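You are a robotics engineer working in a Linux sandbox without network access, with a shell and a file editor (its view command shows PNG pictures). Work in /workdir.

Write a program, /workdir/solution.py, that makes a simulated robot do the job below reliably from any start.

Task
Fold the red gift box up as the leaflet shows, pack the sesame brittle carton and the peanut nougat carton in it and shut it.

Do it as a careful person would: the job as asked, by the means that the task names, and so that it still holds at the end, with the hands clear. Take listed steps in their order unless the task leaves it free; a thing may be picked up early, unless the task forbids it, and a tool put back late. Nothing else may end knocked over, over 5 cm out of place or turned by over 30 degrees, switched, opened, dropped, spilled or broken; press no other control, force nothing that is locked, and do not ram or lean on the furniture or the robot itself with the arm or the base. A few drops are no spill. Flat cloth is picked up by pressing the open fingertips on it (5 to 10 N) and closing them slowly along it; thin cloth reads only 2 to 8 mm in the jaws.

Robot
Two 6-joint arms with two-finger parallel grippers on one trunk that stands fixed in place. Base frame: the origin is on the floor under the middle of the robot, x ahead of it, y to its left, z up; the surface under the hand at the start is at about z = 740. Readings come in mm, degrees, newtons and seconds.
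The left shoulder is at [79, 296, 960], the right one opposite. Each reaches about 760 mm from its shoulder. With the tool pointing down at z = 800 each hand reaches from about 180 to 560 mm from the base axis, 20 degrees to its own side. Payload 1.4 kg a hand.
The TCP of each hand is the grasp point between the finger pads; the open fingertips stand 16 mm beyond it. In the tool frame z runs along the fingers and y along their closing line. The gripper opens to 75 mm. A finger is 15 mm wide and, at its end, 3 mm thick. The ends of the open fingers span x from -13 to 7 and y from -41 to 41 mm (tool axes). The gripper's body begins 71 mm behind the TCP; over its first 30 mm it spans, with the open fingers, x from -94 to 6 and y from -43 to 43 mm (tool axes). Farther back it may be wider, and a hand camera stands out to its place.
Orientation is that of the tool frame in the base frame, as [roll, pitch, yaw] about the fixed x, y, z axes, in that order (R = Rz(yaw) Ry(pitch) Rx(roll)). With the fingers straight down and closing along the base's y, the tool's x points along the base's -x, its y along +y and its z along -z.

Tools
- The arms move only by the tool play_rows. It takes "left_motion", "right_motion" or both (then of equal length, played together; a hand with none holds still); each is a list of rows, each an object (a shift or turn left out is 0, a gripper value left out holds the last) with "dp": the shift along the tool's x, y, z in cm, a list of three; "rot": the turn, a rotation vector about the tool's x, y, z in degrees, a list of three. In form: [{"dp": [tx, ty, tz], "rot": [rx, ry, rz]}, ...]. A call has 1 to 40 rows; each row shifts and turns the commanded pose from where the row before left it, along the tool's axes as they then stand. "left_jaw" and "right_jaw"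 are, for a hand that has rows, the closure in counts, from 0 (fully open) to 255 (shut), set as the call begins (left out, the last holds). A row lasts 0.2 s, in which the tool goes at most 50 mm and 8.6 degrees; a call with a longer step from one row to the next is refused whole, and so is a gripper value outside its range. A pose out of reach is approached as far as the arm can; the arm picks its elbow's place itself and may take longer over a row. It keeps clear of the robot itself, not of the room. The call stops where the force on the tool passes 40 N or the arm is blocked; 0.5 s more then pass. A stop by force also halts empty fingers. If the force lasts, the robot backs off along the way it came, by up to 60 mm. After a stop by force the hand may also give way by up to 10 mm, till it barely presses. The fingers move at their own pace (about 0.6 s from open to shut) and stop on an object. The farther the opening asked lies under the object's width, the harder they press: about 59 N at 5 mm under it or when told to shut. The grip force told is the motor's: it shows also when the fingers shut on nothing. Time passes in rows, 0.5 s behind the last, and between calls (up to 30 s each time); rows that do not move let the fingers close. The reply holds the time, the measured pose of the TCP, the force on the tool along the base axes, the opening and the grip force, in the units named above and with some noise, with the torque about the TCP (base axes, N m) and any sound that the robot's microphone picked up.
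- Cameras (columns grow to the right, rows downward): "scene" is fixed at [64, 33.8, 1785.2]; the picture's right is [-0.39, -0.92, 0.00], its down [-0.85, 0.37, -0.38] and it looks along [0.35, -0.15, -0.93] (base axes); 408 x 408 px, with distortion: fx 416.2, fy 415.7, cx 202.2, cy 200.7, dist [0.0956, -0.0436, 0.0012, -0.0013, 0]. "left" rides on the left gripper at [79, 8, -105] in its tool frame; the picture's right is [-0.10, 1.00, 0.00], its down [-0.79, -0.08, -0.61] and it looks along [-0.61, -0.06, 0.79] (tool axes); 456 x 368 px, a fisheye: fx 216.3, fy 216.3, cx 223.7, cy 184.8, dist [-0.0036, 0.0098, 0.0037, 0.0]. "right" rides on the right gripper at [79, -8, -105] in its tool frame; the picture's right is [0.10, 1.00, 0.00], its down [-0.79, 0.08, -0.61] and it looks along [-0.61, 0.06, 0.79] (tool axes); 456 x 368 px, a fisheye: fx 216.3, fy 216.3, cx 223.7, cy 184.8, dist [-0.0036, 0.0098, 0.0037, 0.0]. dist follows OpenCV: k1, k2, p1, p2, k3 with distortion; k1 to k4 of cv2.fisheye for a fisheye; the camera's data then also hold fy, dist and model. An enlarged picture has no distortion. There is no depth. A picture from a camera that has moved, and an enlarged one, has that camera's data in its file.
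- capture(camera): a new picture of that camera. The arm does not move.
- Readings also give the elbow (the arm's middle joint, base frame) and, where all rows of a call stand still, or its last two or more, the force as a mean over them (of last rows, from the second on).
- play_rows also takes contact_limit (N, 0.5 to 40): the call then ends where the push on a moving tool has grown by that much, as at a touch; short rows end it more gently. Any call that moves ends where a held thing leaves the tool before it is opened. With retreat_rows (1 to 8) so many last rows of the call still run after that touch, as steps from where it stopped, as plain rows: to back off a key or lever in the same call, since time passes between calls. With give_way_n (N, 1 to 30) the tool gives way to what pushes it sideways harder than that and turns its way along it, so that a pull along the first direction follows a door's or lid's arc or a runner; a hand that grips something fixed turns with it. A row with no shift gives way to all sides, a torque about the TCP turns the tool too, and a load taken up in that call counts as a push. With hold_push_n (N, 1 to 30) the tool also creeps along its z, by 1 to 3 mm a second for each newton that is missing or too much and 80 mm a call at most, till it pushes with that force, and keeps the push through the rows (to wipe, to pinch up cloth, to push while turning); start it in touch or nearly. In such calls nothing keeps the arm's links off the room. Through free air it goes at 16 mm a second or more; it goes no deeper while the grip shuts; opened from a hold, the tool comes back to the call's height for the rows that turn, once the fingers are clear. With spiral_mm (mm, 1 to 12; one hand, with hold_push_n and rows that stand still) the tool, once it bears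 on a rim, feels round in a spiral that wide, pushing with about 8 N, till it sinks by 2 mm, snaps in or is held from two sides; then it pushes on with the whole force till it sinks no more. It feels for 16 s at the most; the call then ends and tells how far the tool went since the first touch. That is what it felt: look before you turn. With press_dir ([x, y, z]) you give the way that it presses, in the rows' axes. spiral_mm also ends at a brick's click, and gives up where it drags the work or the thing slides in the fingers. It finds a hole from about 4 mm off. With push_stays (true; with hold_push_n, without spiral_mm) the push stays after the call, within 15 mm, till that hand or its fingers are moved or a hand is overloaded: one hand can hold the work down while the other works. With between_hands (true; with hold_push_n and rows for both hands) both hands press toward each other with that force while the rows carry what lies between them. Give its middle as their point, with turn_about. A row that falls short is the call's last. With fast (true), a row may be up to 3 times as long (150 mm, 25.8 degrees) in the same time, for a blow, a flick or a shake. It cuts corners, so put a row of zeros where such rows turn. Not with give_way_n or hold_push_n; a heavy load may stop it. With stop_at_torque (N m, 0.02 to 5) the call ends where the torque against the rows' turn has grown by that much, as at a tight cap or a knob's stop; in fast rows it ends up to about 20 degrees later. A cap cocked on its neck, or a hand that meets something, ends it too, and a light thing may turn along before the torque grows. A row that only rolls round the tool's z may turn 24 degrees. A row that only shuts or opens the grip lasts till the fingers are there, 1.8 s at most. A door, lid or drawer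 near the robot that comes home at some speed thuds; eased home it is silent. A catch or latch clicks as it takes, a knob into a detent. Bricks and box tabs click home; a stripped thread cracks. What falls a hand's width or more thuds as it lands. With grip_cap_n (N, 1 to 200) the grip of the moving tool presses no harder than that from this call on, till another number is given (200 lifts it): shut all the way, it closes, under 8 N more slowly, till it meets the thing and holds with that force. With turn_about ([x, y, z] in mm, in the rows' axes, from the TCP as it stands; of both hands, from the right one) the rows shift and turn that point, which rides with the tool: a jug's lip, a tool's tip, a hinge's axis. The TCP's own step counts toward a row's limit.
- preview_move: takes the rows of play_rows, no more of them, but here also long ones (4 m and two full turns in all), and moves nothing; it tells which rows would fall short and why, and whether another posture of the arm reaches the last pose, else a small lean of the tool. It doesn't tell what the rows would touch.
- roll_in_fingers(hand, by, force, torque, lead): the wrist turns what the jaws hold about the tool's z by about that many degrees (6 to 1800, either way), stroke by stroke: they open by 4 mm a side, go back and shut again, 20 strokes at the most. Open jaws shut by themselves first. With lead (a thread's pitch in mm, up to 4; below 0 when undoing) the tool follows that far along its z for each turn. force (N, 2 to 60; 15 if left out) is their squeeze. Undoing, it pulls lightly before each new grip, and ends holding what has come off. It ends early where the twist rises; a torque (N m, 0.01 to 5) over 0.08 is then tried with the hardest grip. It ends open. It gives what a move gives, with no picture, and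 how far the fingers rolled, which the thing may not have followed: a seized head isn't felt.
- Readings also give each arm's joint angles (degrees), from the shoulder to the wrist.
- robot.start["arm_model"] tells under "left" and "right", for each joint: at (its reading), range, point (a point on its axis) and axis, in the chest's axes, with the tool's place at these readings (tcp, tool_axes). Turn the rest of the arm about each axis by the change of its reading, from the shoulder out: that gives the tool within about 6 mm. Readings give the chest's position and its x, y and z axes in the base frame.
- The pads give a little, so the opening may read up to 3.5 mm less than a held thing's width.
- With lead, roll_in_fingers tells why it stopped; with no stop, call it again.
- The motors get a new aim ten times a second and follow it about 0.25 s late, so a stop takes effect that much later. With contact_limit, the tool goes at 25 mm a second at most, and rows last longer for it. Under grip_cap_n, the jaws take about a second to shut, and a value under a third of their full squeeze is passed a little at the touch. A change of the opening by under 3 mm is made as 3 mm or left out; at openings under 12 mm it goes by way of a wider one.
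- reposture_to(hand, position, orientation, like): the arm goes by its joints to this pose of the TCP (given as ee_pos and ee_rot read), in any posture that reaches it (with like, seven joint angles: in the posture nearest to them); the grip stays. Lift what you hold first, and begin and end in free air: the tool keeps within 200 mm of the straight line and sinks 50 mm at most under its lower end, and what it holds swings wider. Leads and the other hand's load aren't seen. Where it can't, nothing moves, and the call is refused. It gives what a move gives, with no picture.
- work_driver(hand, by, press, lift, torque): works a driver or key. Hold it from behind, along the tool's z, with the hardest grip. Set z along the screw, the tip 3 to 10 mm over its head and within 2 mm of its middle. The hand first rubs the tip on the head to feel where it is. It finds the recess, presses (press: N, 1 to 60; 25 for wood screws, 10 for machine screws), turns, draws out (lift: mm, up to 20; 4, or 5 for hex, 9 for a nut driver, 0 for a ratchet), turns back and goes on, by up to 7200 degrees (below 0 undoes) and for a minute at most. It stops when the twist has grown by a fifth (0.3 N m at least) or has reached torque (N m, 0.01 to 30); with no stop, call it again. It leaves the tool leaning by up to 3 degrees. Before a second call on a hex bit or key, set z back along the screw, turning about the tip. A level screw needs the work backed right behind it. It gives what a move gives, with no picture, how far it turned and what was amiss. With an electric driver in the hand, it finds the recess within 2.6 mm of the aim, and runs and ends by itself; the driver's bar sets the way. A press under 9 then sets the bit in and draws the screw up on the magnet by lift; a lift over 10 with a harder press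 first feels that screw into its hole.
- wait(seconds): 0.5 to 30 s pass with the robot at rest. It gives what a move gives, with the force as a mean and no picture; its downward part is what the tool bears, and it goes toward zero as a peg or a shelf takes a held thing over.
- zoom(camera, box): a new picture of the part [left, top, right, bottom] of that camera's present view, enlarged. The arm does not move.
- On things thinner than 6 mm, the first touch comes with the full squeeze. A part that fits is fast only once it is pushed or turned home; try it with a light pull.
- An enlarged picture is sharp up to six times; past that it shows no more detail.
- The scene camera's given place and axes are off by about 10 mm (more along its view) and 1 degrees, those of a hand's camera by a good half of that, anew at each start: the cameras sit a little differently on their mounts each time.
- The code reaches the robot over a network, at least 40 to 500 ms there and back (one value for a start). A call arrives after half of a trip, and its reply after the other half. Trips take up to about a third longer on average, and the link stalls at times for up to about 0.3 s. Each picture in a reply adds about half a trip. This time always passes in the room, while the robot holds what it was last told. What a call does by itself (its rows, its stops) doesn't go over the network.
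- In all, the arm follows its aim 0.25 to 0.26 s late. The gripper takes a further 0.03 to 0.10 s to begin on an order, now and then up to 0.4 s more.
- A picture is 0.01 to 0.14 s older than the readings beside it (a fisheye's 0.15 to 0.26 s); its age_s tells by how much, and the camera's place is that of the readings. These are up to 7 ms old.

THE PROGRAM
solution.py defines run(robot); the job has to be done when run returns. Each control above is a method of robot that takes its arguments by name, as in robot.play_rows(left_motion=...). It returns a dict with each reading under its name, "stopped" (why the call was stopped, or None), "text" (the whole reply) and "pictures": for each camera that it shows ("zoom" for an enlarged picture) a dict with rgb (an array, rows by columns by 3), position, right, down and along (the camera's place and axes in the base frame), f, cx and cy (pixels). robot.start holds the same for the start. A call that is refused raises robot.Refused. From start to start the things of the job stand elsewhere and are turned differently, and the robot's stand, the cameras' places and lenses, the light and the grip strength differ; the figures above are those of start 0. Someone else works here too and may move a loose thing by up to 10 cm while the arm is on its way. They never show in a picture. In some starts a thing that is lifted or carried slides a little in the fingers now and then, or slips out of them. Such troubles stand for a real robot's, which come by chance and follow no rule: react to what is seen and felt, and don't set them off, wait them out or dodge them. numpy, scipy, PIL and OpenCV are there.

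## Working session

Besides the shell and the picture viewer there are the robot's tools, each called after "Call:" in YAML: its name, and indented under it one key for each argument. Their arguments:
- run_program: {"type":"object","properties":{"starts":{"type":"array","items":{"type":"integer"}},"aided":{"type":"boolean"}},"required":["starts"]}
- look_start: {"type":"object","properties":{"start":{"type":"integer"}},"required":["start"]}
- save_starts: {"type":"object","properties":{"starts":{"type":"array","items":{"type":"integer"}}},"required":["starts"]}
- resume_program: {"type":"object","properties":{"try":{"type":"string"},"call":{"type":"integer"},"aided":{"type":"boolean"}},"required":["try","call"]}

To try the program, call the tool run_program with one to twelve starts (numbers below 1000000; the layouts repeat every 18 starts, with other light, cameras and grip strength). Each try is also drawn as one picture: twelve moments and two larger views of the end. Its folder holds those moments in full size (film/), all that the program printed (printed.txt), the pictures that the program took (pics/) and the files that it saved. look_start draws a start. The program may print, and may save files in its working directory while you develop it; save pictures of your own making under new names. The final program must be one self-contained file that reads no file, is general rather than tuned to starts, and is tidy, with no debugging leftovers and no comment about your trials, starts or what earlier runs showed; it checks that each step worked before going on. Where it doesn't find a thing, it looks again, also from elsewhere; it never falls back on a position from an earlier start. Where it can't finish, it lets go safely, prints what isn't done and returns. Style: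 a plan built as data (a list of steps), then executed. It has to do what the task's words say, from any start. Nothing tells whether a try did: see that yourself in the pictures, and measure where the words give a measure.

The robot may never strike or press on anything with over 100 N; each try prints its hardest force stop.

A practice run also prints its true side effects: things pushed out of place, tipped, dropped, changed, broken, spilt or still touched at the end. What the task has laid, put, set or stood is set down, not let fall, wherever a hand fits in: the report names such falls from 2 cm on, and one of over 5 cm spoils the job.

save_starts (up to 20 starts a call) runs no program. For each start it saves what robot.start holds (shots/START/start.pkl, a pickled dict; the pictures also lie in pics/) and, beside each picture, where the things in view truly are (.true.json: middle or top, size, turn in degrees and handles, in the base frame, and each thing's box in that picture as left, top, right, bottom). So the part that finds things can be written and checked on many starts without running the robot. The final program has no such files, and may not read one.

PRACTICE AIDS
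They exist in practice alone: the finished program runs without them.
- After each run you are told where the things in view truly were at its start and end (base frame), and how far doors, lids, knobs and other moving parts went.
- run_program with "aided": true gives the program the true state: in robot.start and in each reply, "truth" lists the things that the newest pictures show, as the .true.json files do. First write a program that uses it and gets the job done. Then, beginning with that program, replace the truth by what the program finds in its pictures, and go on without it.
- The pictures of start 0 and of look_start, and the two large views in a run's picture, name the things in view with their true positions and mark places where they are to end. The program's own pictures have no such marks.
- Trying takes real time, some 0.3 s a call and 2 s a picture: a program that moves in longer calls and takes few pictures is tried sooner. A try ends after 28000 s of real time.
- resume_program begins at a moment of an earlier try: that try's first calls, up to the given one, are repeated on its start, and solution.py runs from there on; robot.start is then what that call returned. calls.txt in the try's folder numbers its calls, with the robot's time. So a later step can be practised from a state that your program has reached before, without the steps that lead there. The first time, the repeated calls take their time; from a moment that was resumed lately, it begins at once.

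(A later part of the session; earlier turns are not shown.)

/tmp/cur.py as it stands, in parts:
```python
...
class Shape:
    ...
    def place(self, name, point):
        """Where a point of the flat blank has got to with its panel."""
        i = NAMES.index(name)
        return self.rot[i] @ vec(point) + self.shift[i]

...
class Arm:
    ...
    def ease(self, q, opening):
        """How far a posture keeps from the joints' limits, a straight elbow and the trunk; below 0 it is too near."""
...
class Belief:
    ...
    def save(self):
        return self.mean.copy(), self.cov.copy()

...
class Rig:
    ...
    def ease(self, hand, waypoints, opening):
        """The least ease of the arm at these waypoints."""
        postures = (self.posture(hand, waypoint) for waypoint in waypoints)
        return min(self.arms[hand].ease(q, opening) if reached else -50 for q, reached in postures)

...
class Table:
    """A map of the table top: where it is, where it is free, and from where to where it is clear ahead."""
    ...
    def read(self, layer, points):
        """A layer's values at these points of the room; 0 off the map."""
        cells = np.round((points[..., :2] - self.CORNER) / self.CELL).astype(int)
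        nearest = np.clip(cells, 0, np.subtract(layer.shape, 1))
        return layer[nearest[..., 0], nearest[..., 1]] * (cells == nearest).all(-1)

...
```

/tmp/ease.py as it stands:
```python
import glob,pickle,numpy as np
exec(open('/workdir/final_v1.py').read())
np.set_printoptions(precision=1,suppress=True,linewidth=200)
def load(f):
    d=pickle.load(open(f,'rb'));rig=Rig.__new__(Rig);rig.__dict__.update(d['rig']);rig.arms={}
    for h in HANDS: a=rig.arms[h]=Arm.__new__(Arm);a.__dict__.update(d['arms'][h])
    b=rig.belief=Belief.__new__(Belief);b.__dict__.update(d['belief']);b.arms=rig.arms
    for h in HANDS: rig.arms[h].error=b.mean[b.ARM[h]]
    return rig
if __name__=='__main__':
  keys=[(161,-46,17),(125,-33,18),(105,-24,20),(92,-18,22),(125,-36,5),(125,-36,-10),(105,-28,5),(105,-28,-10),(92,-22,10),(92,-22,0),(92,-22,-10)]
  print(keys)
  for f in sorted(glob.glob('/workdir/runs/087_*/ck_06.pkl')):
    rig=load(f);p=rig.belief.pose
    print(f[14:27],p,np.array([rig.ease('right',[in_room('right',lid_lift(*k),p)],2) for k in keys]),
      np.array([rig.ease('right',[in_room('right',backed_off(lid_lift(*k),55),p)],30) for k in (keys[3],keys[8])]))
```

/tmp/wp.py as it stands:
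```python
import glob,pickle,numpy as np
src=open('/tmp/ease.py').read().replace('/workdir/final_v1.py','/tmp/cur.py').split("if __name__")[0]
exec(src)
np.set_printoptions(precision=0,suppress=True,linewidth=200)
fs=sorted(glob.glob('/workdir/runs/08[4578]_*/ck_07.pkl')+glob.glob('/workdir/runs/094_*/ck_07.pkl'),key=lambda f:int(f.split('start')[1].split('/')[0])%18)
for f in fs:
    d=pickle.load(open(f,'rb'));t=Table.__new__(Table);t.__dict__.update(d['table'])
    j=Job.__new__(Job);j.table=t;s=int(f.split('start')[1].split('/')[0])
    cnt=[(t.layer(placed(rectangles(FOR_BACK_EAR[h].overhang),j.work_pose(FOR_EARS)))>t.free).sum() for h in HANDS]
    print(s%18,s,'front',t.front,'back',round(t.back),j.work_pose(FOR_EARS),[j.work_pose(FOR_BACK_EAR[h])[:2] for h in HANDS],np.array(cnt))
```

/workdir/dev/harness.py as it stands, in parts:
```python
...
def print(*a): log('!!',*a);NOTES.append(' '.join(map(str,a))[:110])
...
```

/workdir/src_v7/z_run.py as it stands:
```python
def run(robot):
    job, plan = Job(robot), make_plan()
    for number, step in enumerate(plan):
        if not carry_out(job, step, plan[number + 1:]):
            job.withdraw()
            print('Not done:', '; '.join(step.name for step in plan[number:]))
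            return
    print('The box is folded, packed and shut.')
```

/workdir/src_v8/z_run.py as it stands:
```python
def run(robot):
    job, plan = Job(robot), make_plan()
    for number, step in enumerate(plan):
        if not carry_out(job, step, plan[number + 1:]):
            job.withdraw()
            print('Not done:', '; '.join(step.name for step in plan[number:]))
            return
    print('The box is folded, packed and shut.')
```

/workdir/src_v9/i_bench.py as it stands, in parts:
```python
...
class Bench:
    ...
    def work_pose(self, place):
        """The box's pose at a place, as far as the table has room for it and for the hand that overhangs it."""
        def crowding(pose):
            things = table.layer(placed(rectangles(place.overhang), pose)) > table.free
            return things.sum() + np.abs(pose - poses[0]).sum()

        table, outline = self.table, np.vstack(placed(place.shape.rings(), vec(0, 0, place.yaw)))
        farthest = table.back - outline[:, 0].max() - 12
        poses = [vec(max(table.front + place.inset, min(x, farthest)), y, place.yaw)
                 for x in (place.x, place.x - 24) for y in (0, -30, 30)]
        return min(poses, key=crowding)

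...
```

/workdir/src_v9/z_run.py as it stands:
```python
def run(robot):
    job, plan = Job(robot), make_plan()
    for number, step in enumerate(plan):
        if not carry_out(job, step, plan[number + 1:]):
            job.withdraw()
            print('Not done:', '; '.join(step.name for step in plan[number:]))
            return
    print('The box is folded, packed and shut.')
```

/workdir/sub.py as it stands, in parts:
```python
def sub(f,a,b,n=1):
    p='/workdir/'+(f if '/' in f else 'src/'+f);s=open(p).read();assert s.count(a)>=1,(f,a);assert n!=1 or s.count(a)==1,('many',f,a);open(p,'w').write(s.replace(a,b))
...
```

View /tmp/v.png

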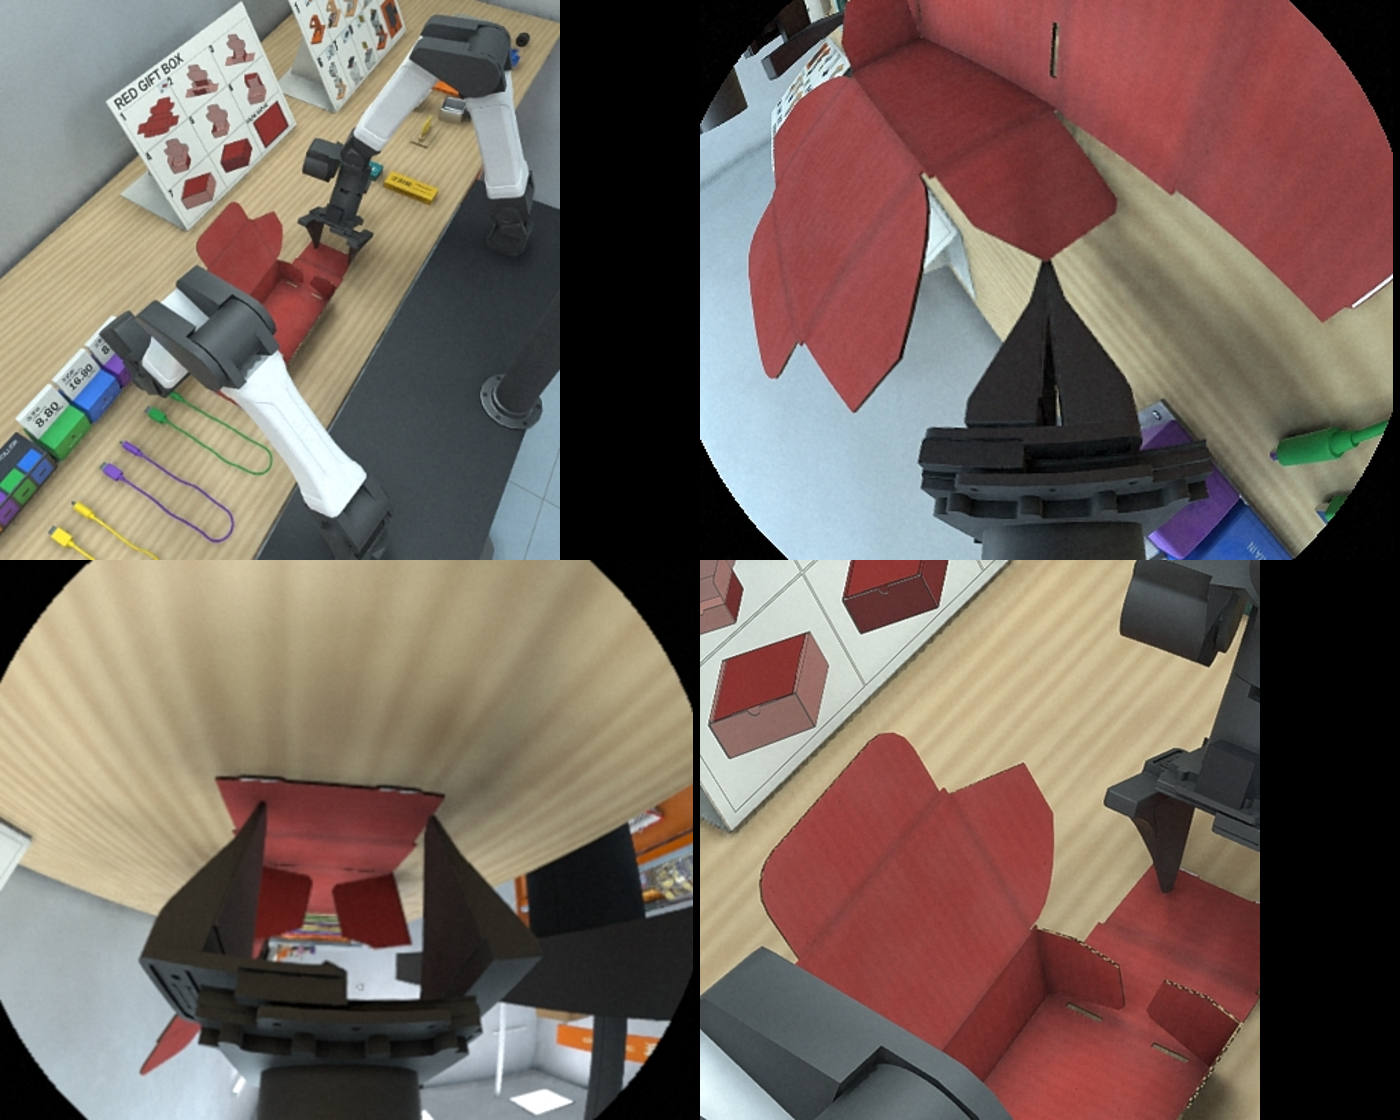

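```bash
cd /workdir; cat > /tmp/m.py <<'E'
import glob,pickle,json,numpy as np
src=open('/tmp/ease.py').read().replace('/workdir/final_v1.py','/tmp/cur.py').split("if __name__")[0]
exec(src)
from PIL import Image
d=pickle.load(open('/workdir/runs/095_start6009/ck_09.pkl','rb'));t=Table.__new__(Table);t.__dict__.update(d['table'])
for y in range(140,300,12):
    col=int(round((y+560)/4)); nf=np.flatnonzero(t.free[:,col]==0); xs=t.x[nf]; xs=xs[(xs>200)&(xs<700)]
    runs=np.split(xs,np.flatnonzero(np.diff(xs)>4)+1)
    print(y,[(int(r[0]),int(r[-1])) for r in runs if len(r)])
print(json.load(open('/workdir/runs/096_start6009/pics/366_scene.json')))
im=Image.open('/workdir/runs/095_start6009/pics/000_scene.png') if False else None
E
python3 /tmp/m.py; ls runs/095_start6009/pics | head -5; python3 - <<'E'
from PIL import Image
import glob
f=sorted(glob.glob('/workdir/runs/095_start6009/pics/*scene.png'));print(f)
im=Image.open('/workdir/runs/096_start6009/pics/366_scene.png').convert('RGB');print(im.size)
a=im.crop((30,200,170,340)).resize((840,840),Image.BICUBIC)
o=Image.new('RGB',(1680,840));o.paste(a,(0,0))
b=Image.open('/workdir/runs/096_start6009/film/00_0s.png').convert('RGB');print(b.size);s=b.size[0]/im.size[0]
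o.paste(b.crop([int(v*s) for v in (30,200,170,340)]).resize((840,840),Image.BICUBIC),(840,0));o.save('/tmp/v.png')
E
```

```text
140 []
152 []
164 [(572, 608)]
176 [(516, 604)]
188 [(516, 604)]
200 [(516, 616)]
212 [(236, 452), (512, 636)]
224 [(224, 456), (512, 660)]
236 [(220, 232), (384, 384), (392, 460), (512, 672)]
248 [(224, 232), (420, 448), (516, 684)]
260 [(228, 456), (512, 696)]
272 [(248, 256), (276, 308), (316, 360), (368, 460), (512, 696)]
284 [(408, 460), (512, 696)]
296 [(428, 440), (512, 696)]
{'position': [48.8, 517.5, 1691.8], 'right': [-0.8702, -0.4928, 0.0], 'down': [-0.3916, 0.6915, -0.607], 'along': [0.2991, -0.5282, -0.7947], 'f': 439.8, 'cx': 202.2, 'cy': 200.7, 'fy': 439.2, 'dist': [0.0956, -0.0436, 0.0012, -0.0013, 0], 'model': 'radial', 'age_s': 0.073}
000_left.json
000_left.png
000_right.json
000_right.png
000_scene.json
['/workdir/runs/095_start6009/pics/000_scene.png']
(408, 408)
(640, 400)
```

View /tmp/v.png

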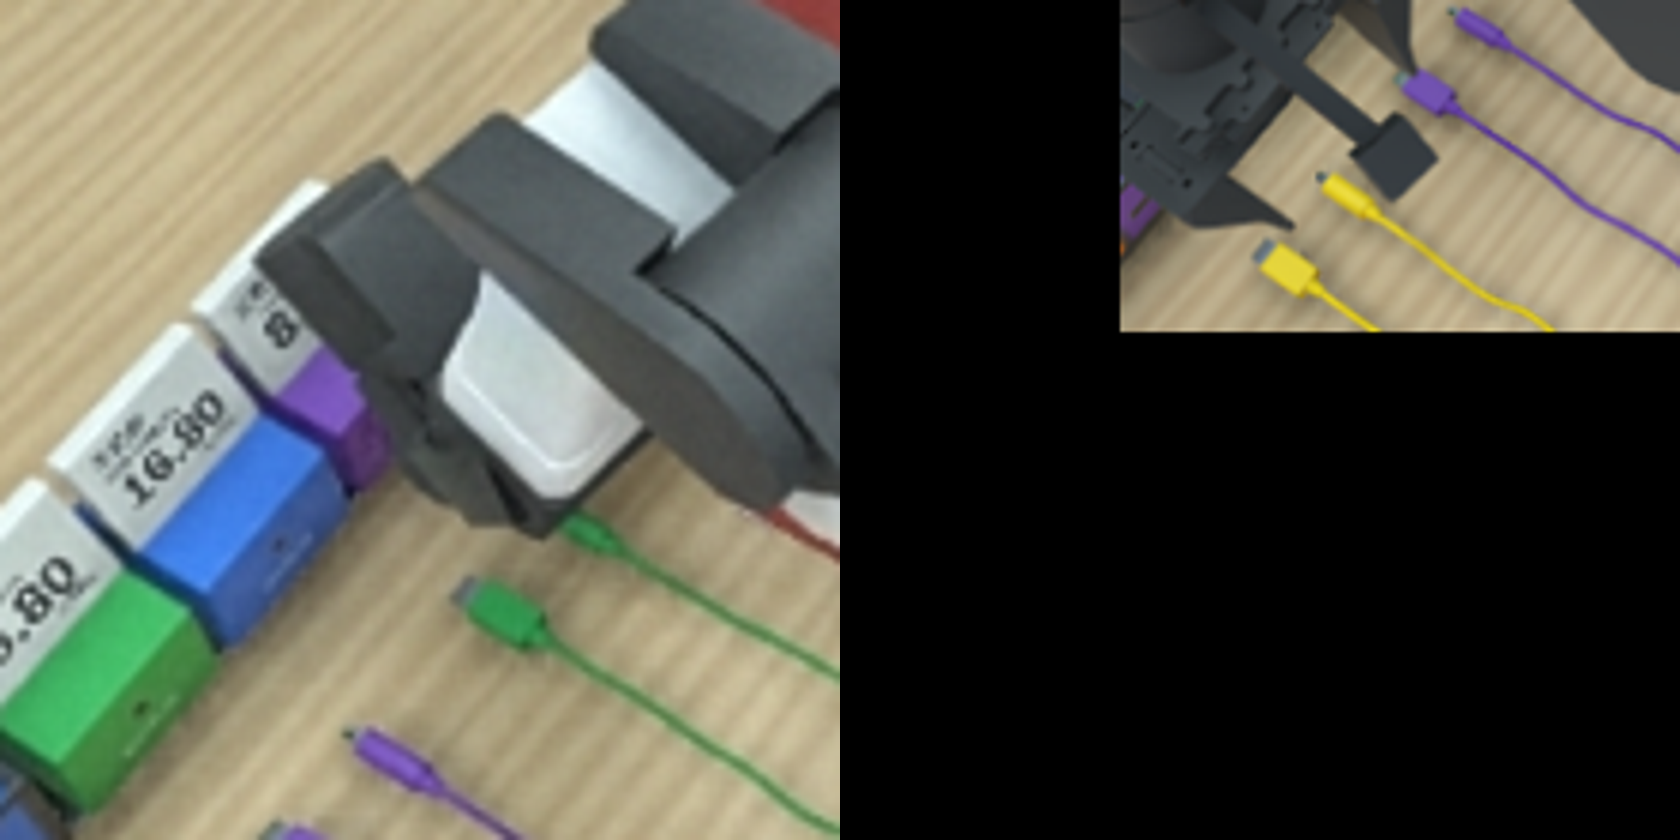

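```bash
cd /workdir; python3 - <<'E'
from sub import *
sub('i_bench.py','''            return things.sum() + np.abs(pose - poses[0]).sum()''','''            return things.sum() + np.abs(pose - poses[0]).sum() / 2''')
sub('i_bench.py','''for x in (place.x, place.x - 24) for y in (0, -30, 30)]''','''for x in (place.x, place.x - 30) for y in (0, -50, 50)]''')
E
python3 build.py final; cp solution.py /tmp/cur.py; python3 /tmp/wp.py | sed 's/array//g' | grep -v "\[(\[364.,   0.\]), (\[364.,   0.\])\]"; cat build.py | head -70; for s in 6009 6027 6000 6011 6015 6010; do grep -E "STEP (9|11) " runs/095_start$s/log.txt | head -1; done
```

```text
3 1011 front 132.0 back 547 [364.   0. -90.] [([334.,   0.]), ([364.,   0.])] [36  5]
3 3009 front 132.0 back 576 [364.   0. -90.] [([334.,   0.]), ([364.,   0.])] [48  0]
3 2019 front 136.0 back 576 [364.   0. -90.] [([334.,   0.]), ([364.,   0.])] [41  0]
3 3009 front 132.0 back 576 [364.   0. -90.] [([334.,   0.]), ([364.,   0.])] [47  0]
3 1011 front 132.0 back 562 [364.   0. -90.] [([334.,   0.]), ([364.,   0.])] [37  4]
3 2019 front 136.0 back 576 [364.   0. -90.] [([334.,   0.]), ([364.,   0.])] [38  0]
6 4002 front 188.0 back 668 [364.   0. -90.] [([364., -50.]), ([364.,   0.])] [75  0]
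6 1014 front 188.0 back 668 [364.   0. -90.] [([334.,   0.]), ([364.,   0.])] [70  0]
15 4011 front 180.0 back 776 [364.   0. -90.] [([334., -50.]), ([364.,   0.])] [225   0]
15 3003 front 176.0 back 776 [364.   0. -90.] [([334., -50.]), ([364.,   0.])] [225   0]
15 2013 front 176.0 back 776 [364.   0. -90.] [([334., -50.]), ([364.,   0.])] [212   0]
15 3003 front 176.0 back 776 [364.   0. -90.] [([334., -50.]), ([364.,   0.])] [225   0]
16 1024 front 132.0 back 552 [364.   0. -90.] [([334.,   0.]), ([364.,   0.])] [68  0]
16 3004 front 132.0 back 552 [364.   0. -90.] [([334.,   0.]), ([364.,   0.])] [58  0]
16 2014 front 132.0 back 552 [364.   0. -90.] [([334.,   0.]), ([364.,   0.])] [63  0]
16 1024 front 132.0 back 549 [364.   0. -90.] [([334.,   0.]), ([364.,   0.])] [67  0]
17 2015 front 180.0 back 628 [364.   0. -90.] [([364., -50.]), ([364.,   0.])] [77  0]
17 3005 front 180.0 back 628 [364.   0. -90.] [([364., -50.]), ([364.,   0.])] [79  0]
import sys,glob,base64,zlib,pickle,argparse
a=argparse.ArgumentParser();a.add_argument('mode');a.add_argument('--ck',default='');a.add_argument('--until',type=int,default=99);a.add_argument('--peek',default='');a.add_argument('--extra');a=a.parse_args()
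s=''.join(open(f).read() for f in sorted(glob.glob('/workdir/src/[a-y]_*.py')))
if a.mode=='final': s+=open('/workdir/src/z_run.py').read()
else:
    cks=[]
    for c in filter(None,a.ck.split(',')):
        r,k=c.split(':');k,*u=k.split('-');f=glob.glob('/workdir/runs/%s/ck_%02d.pkl'%(r,int(k)))[0];ck=open(f,'rb').read();d=pickle.loads(ck);print('resume',f.split('/')[-2],'call',d['calls'])
        R=d['rig']['reading'];cks.append((list(map(float,list(R['left_joint angles'])+list(R['right_joint angles']))),int(u[0]) if u else a.until,base64.b64encode(zlib.compress(ck))))
    s+='UNTIL=%d;PEEK=%r\nSTATES=%r\n'%(a.until,[p for p in a.peek.split(',') if p],cks)
    s+=open('/workdir/dev/harness.py').read()
    for e in filter(None,(a.extra or '').split(',')): s+=open('/workdir/dev/%s.py'%e).read()
compile(s,'solution.py','exec');open('/workdir/solution.py','w').write(s)
 304  572 STEP 9 fold the left back ear in
 302  559 STEP 9 fold the left back ear in
 314  642 STEP 9 fold the left back ear in
 327  594 STEP 9 fold the left back ear in
 341  608 STEP 9 fold the left back ear in
 388  649 STEP 9 fold the left back ear in
```

```bash
cd /workdir; rm -rf src_v10; cp -r src src_v10; python3 build.py dev
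```

```text
(no output)
```

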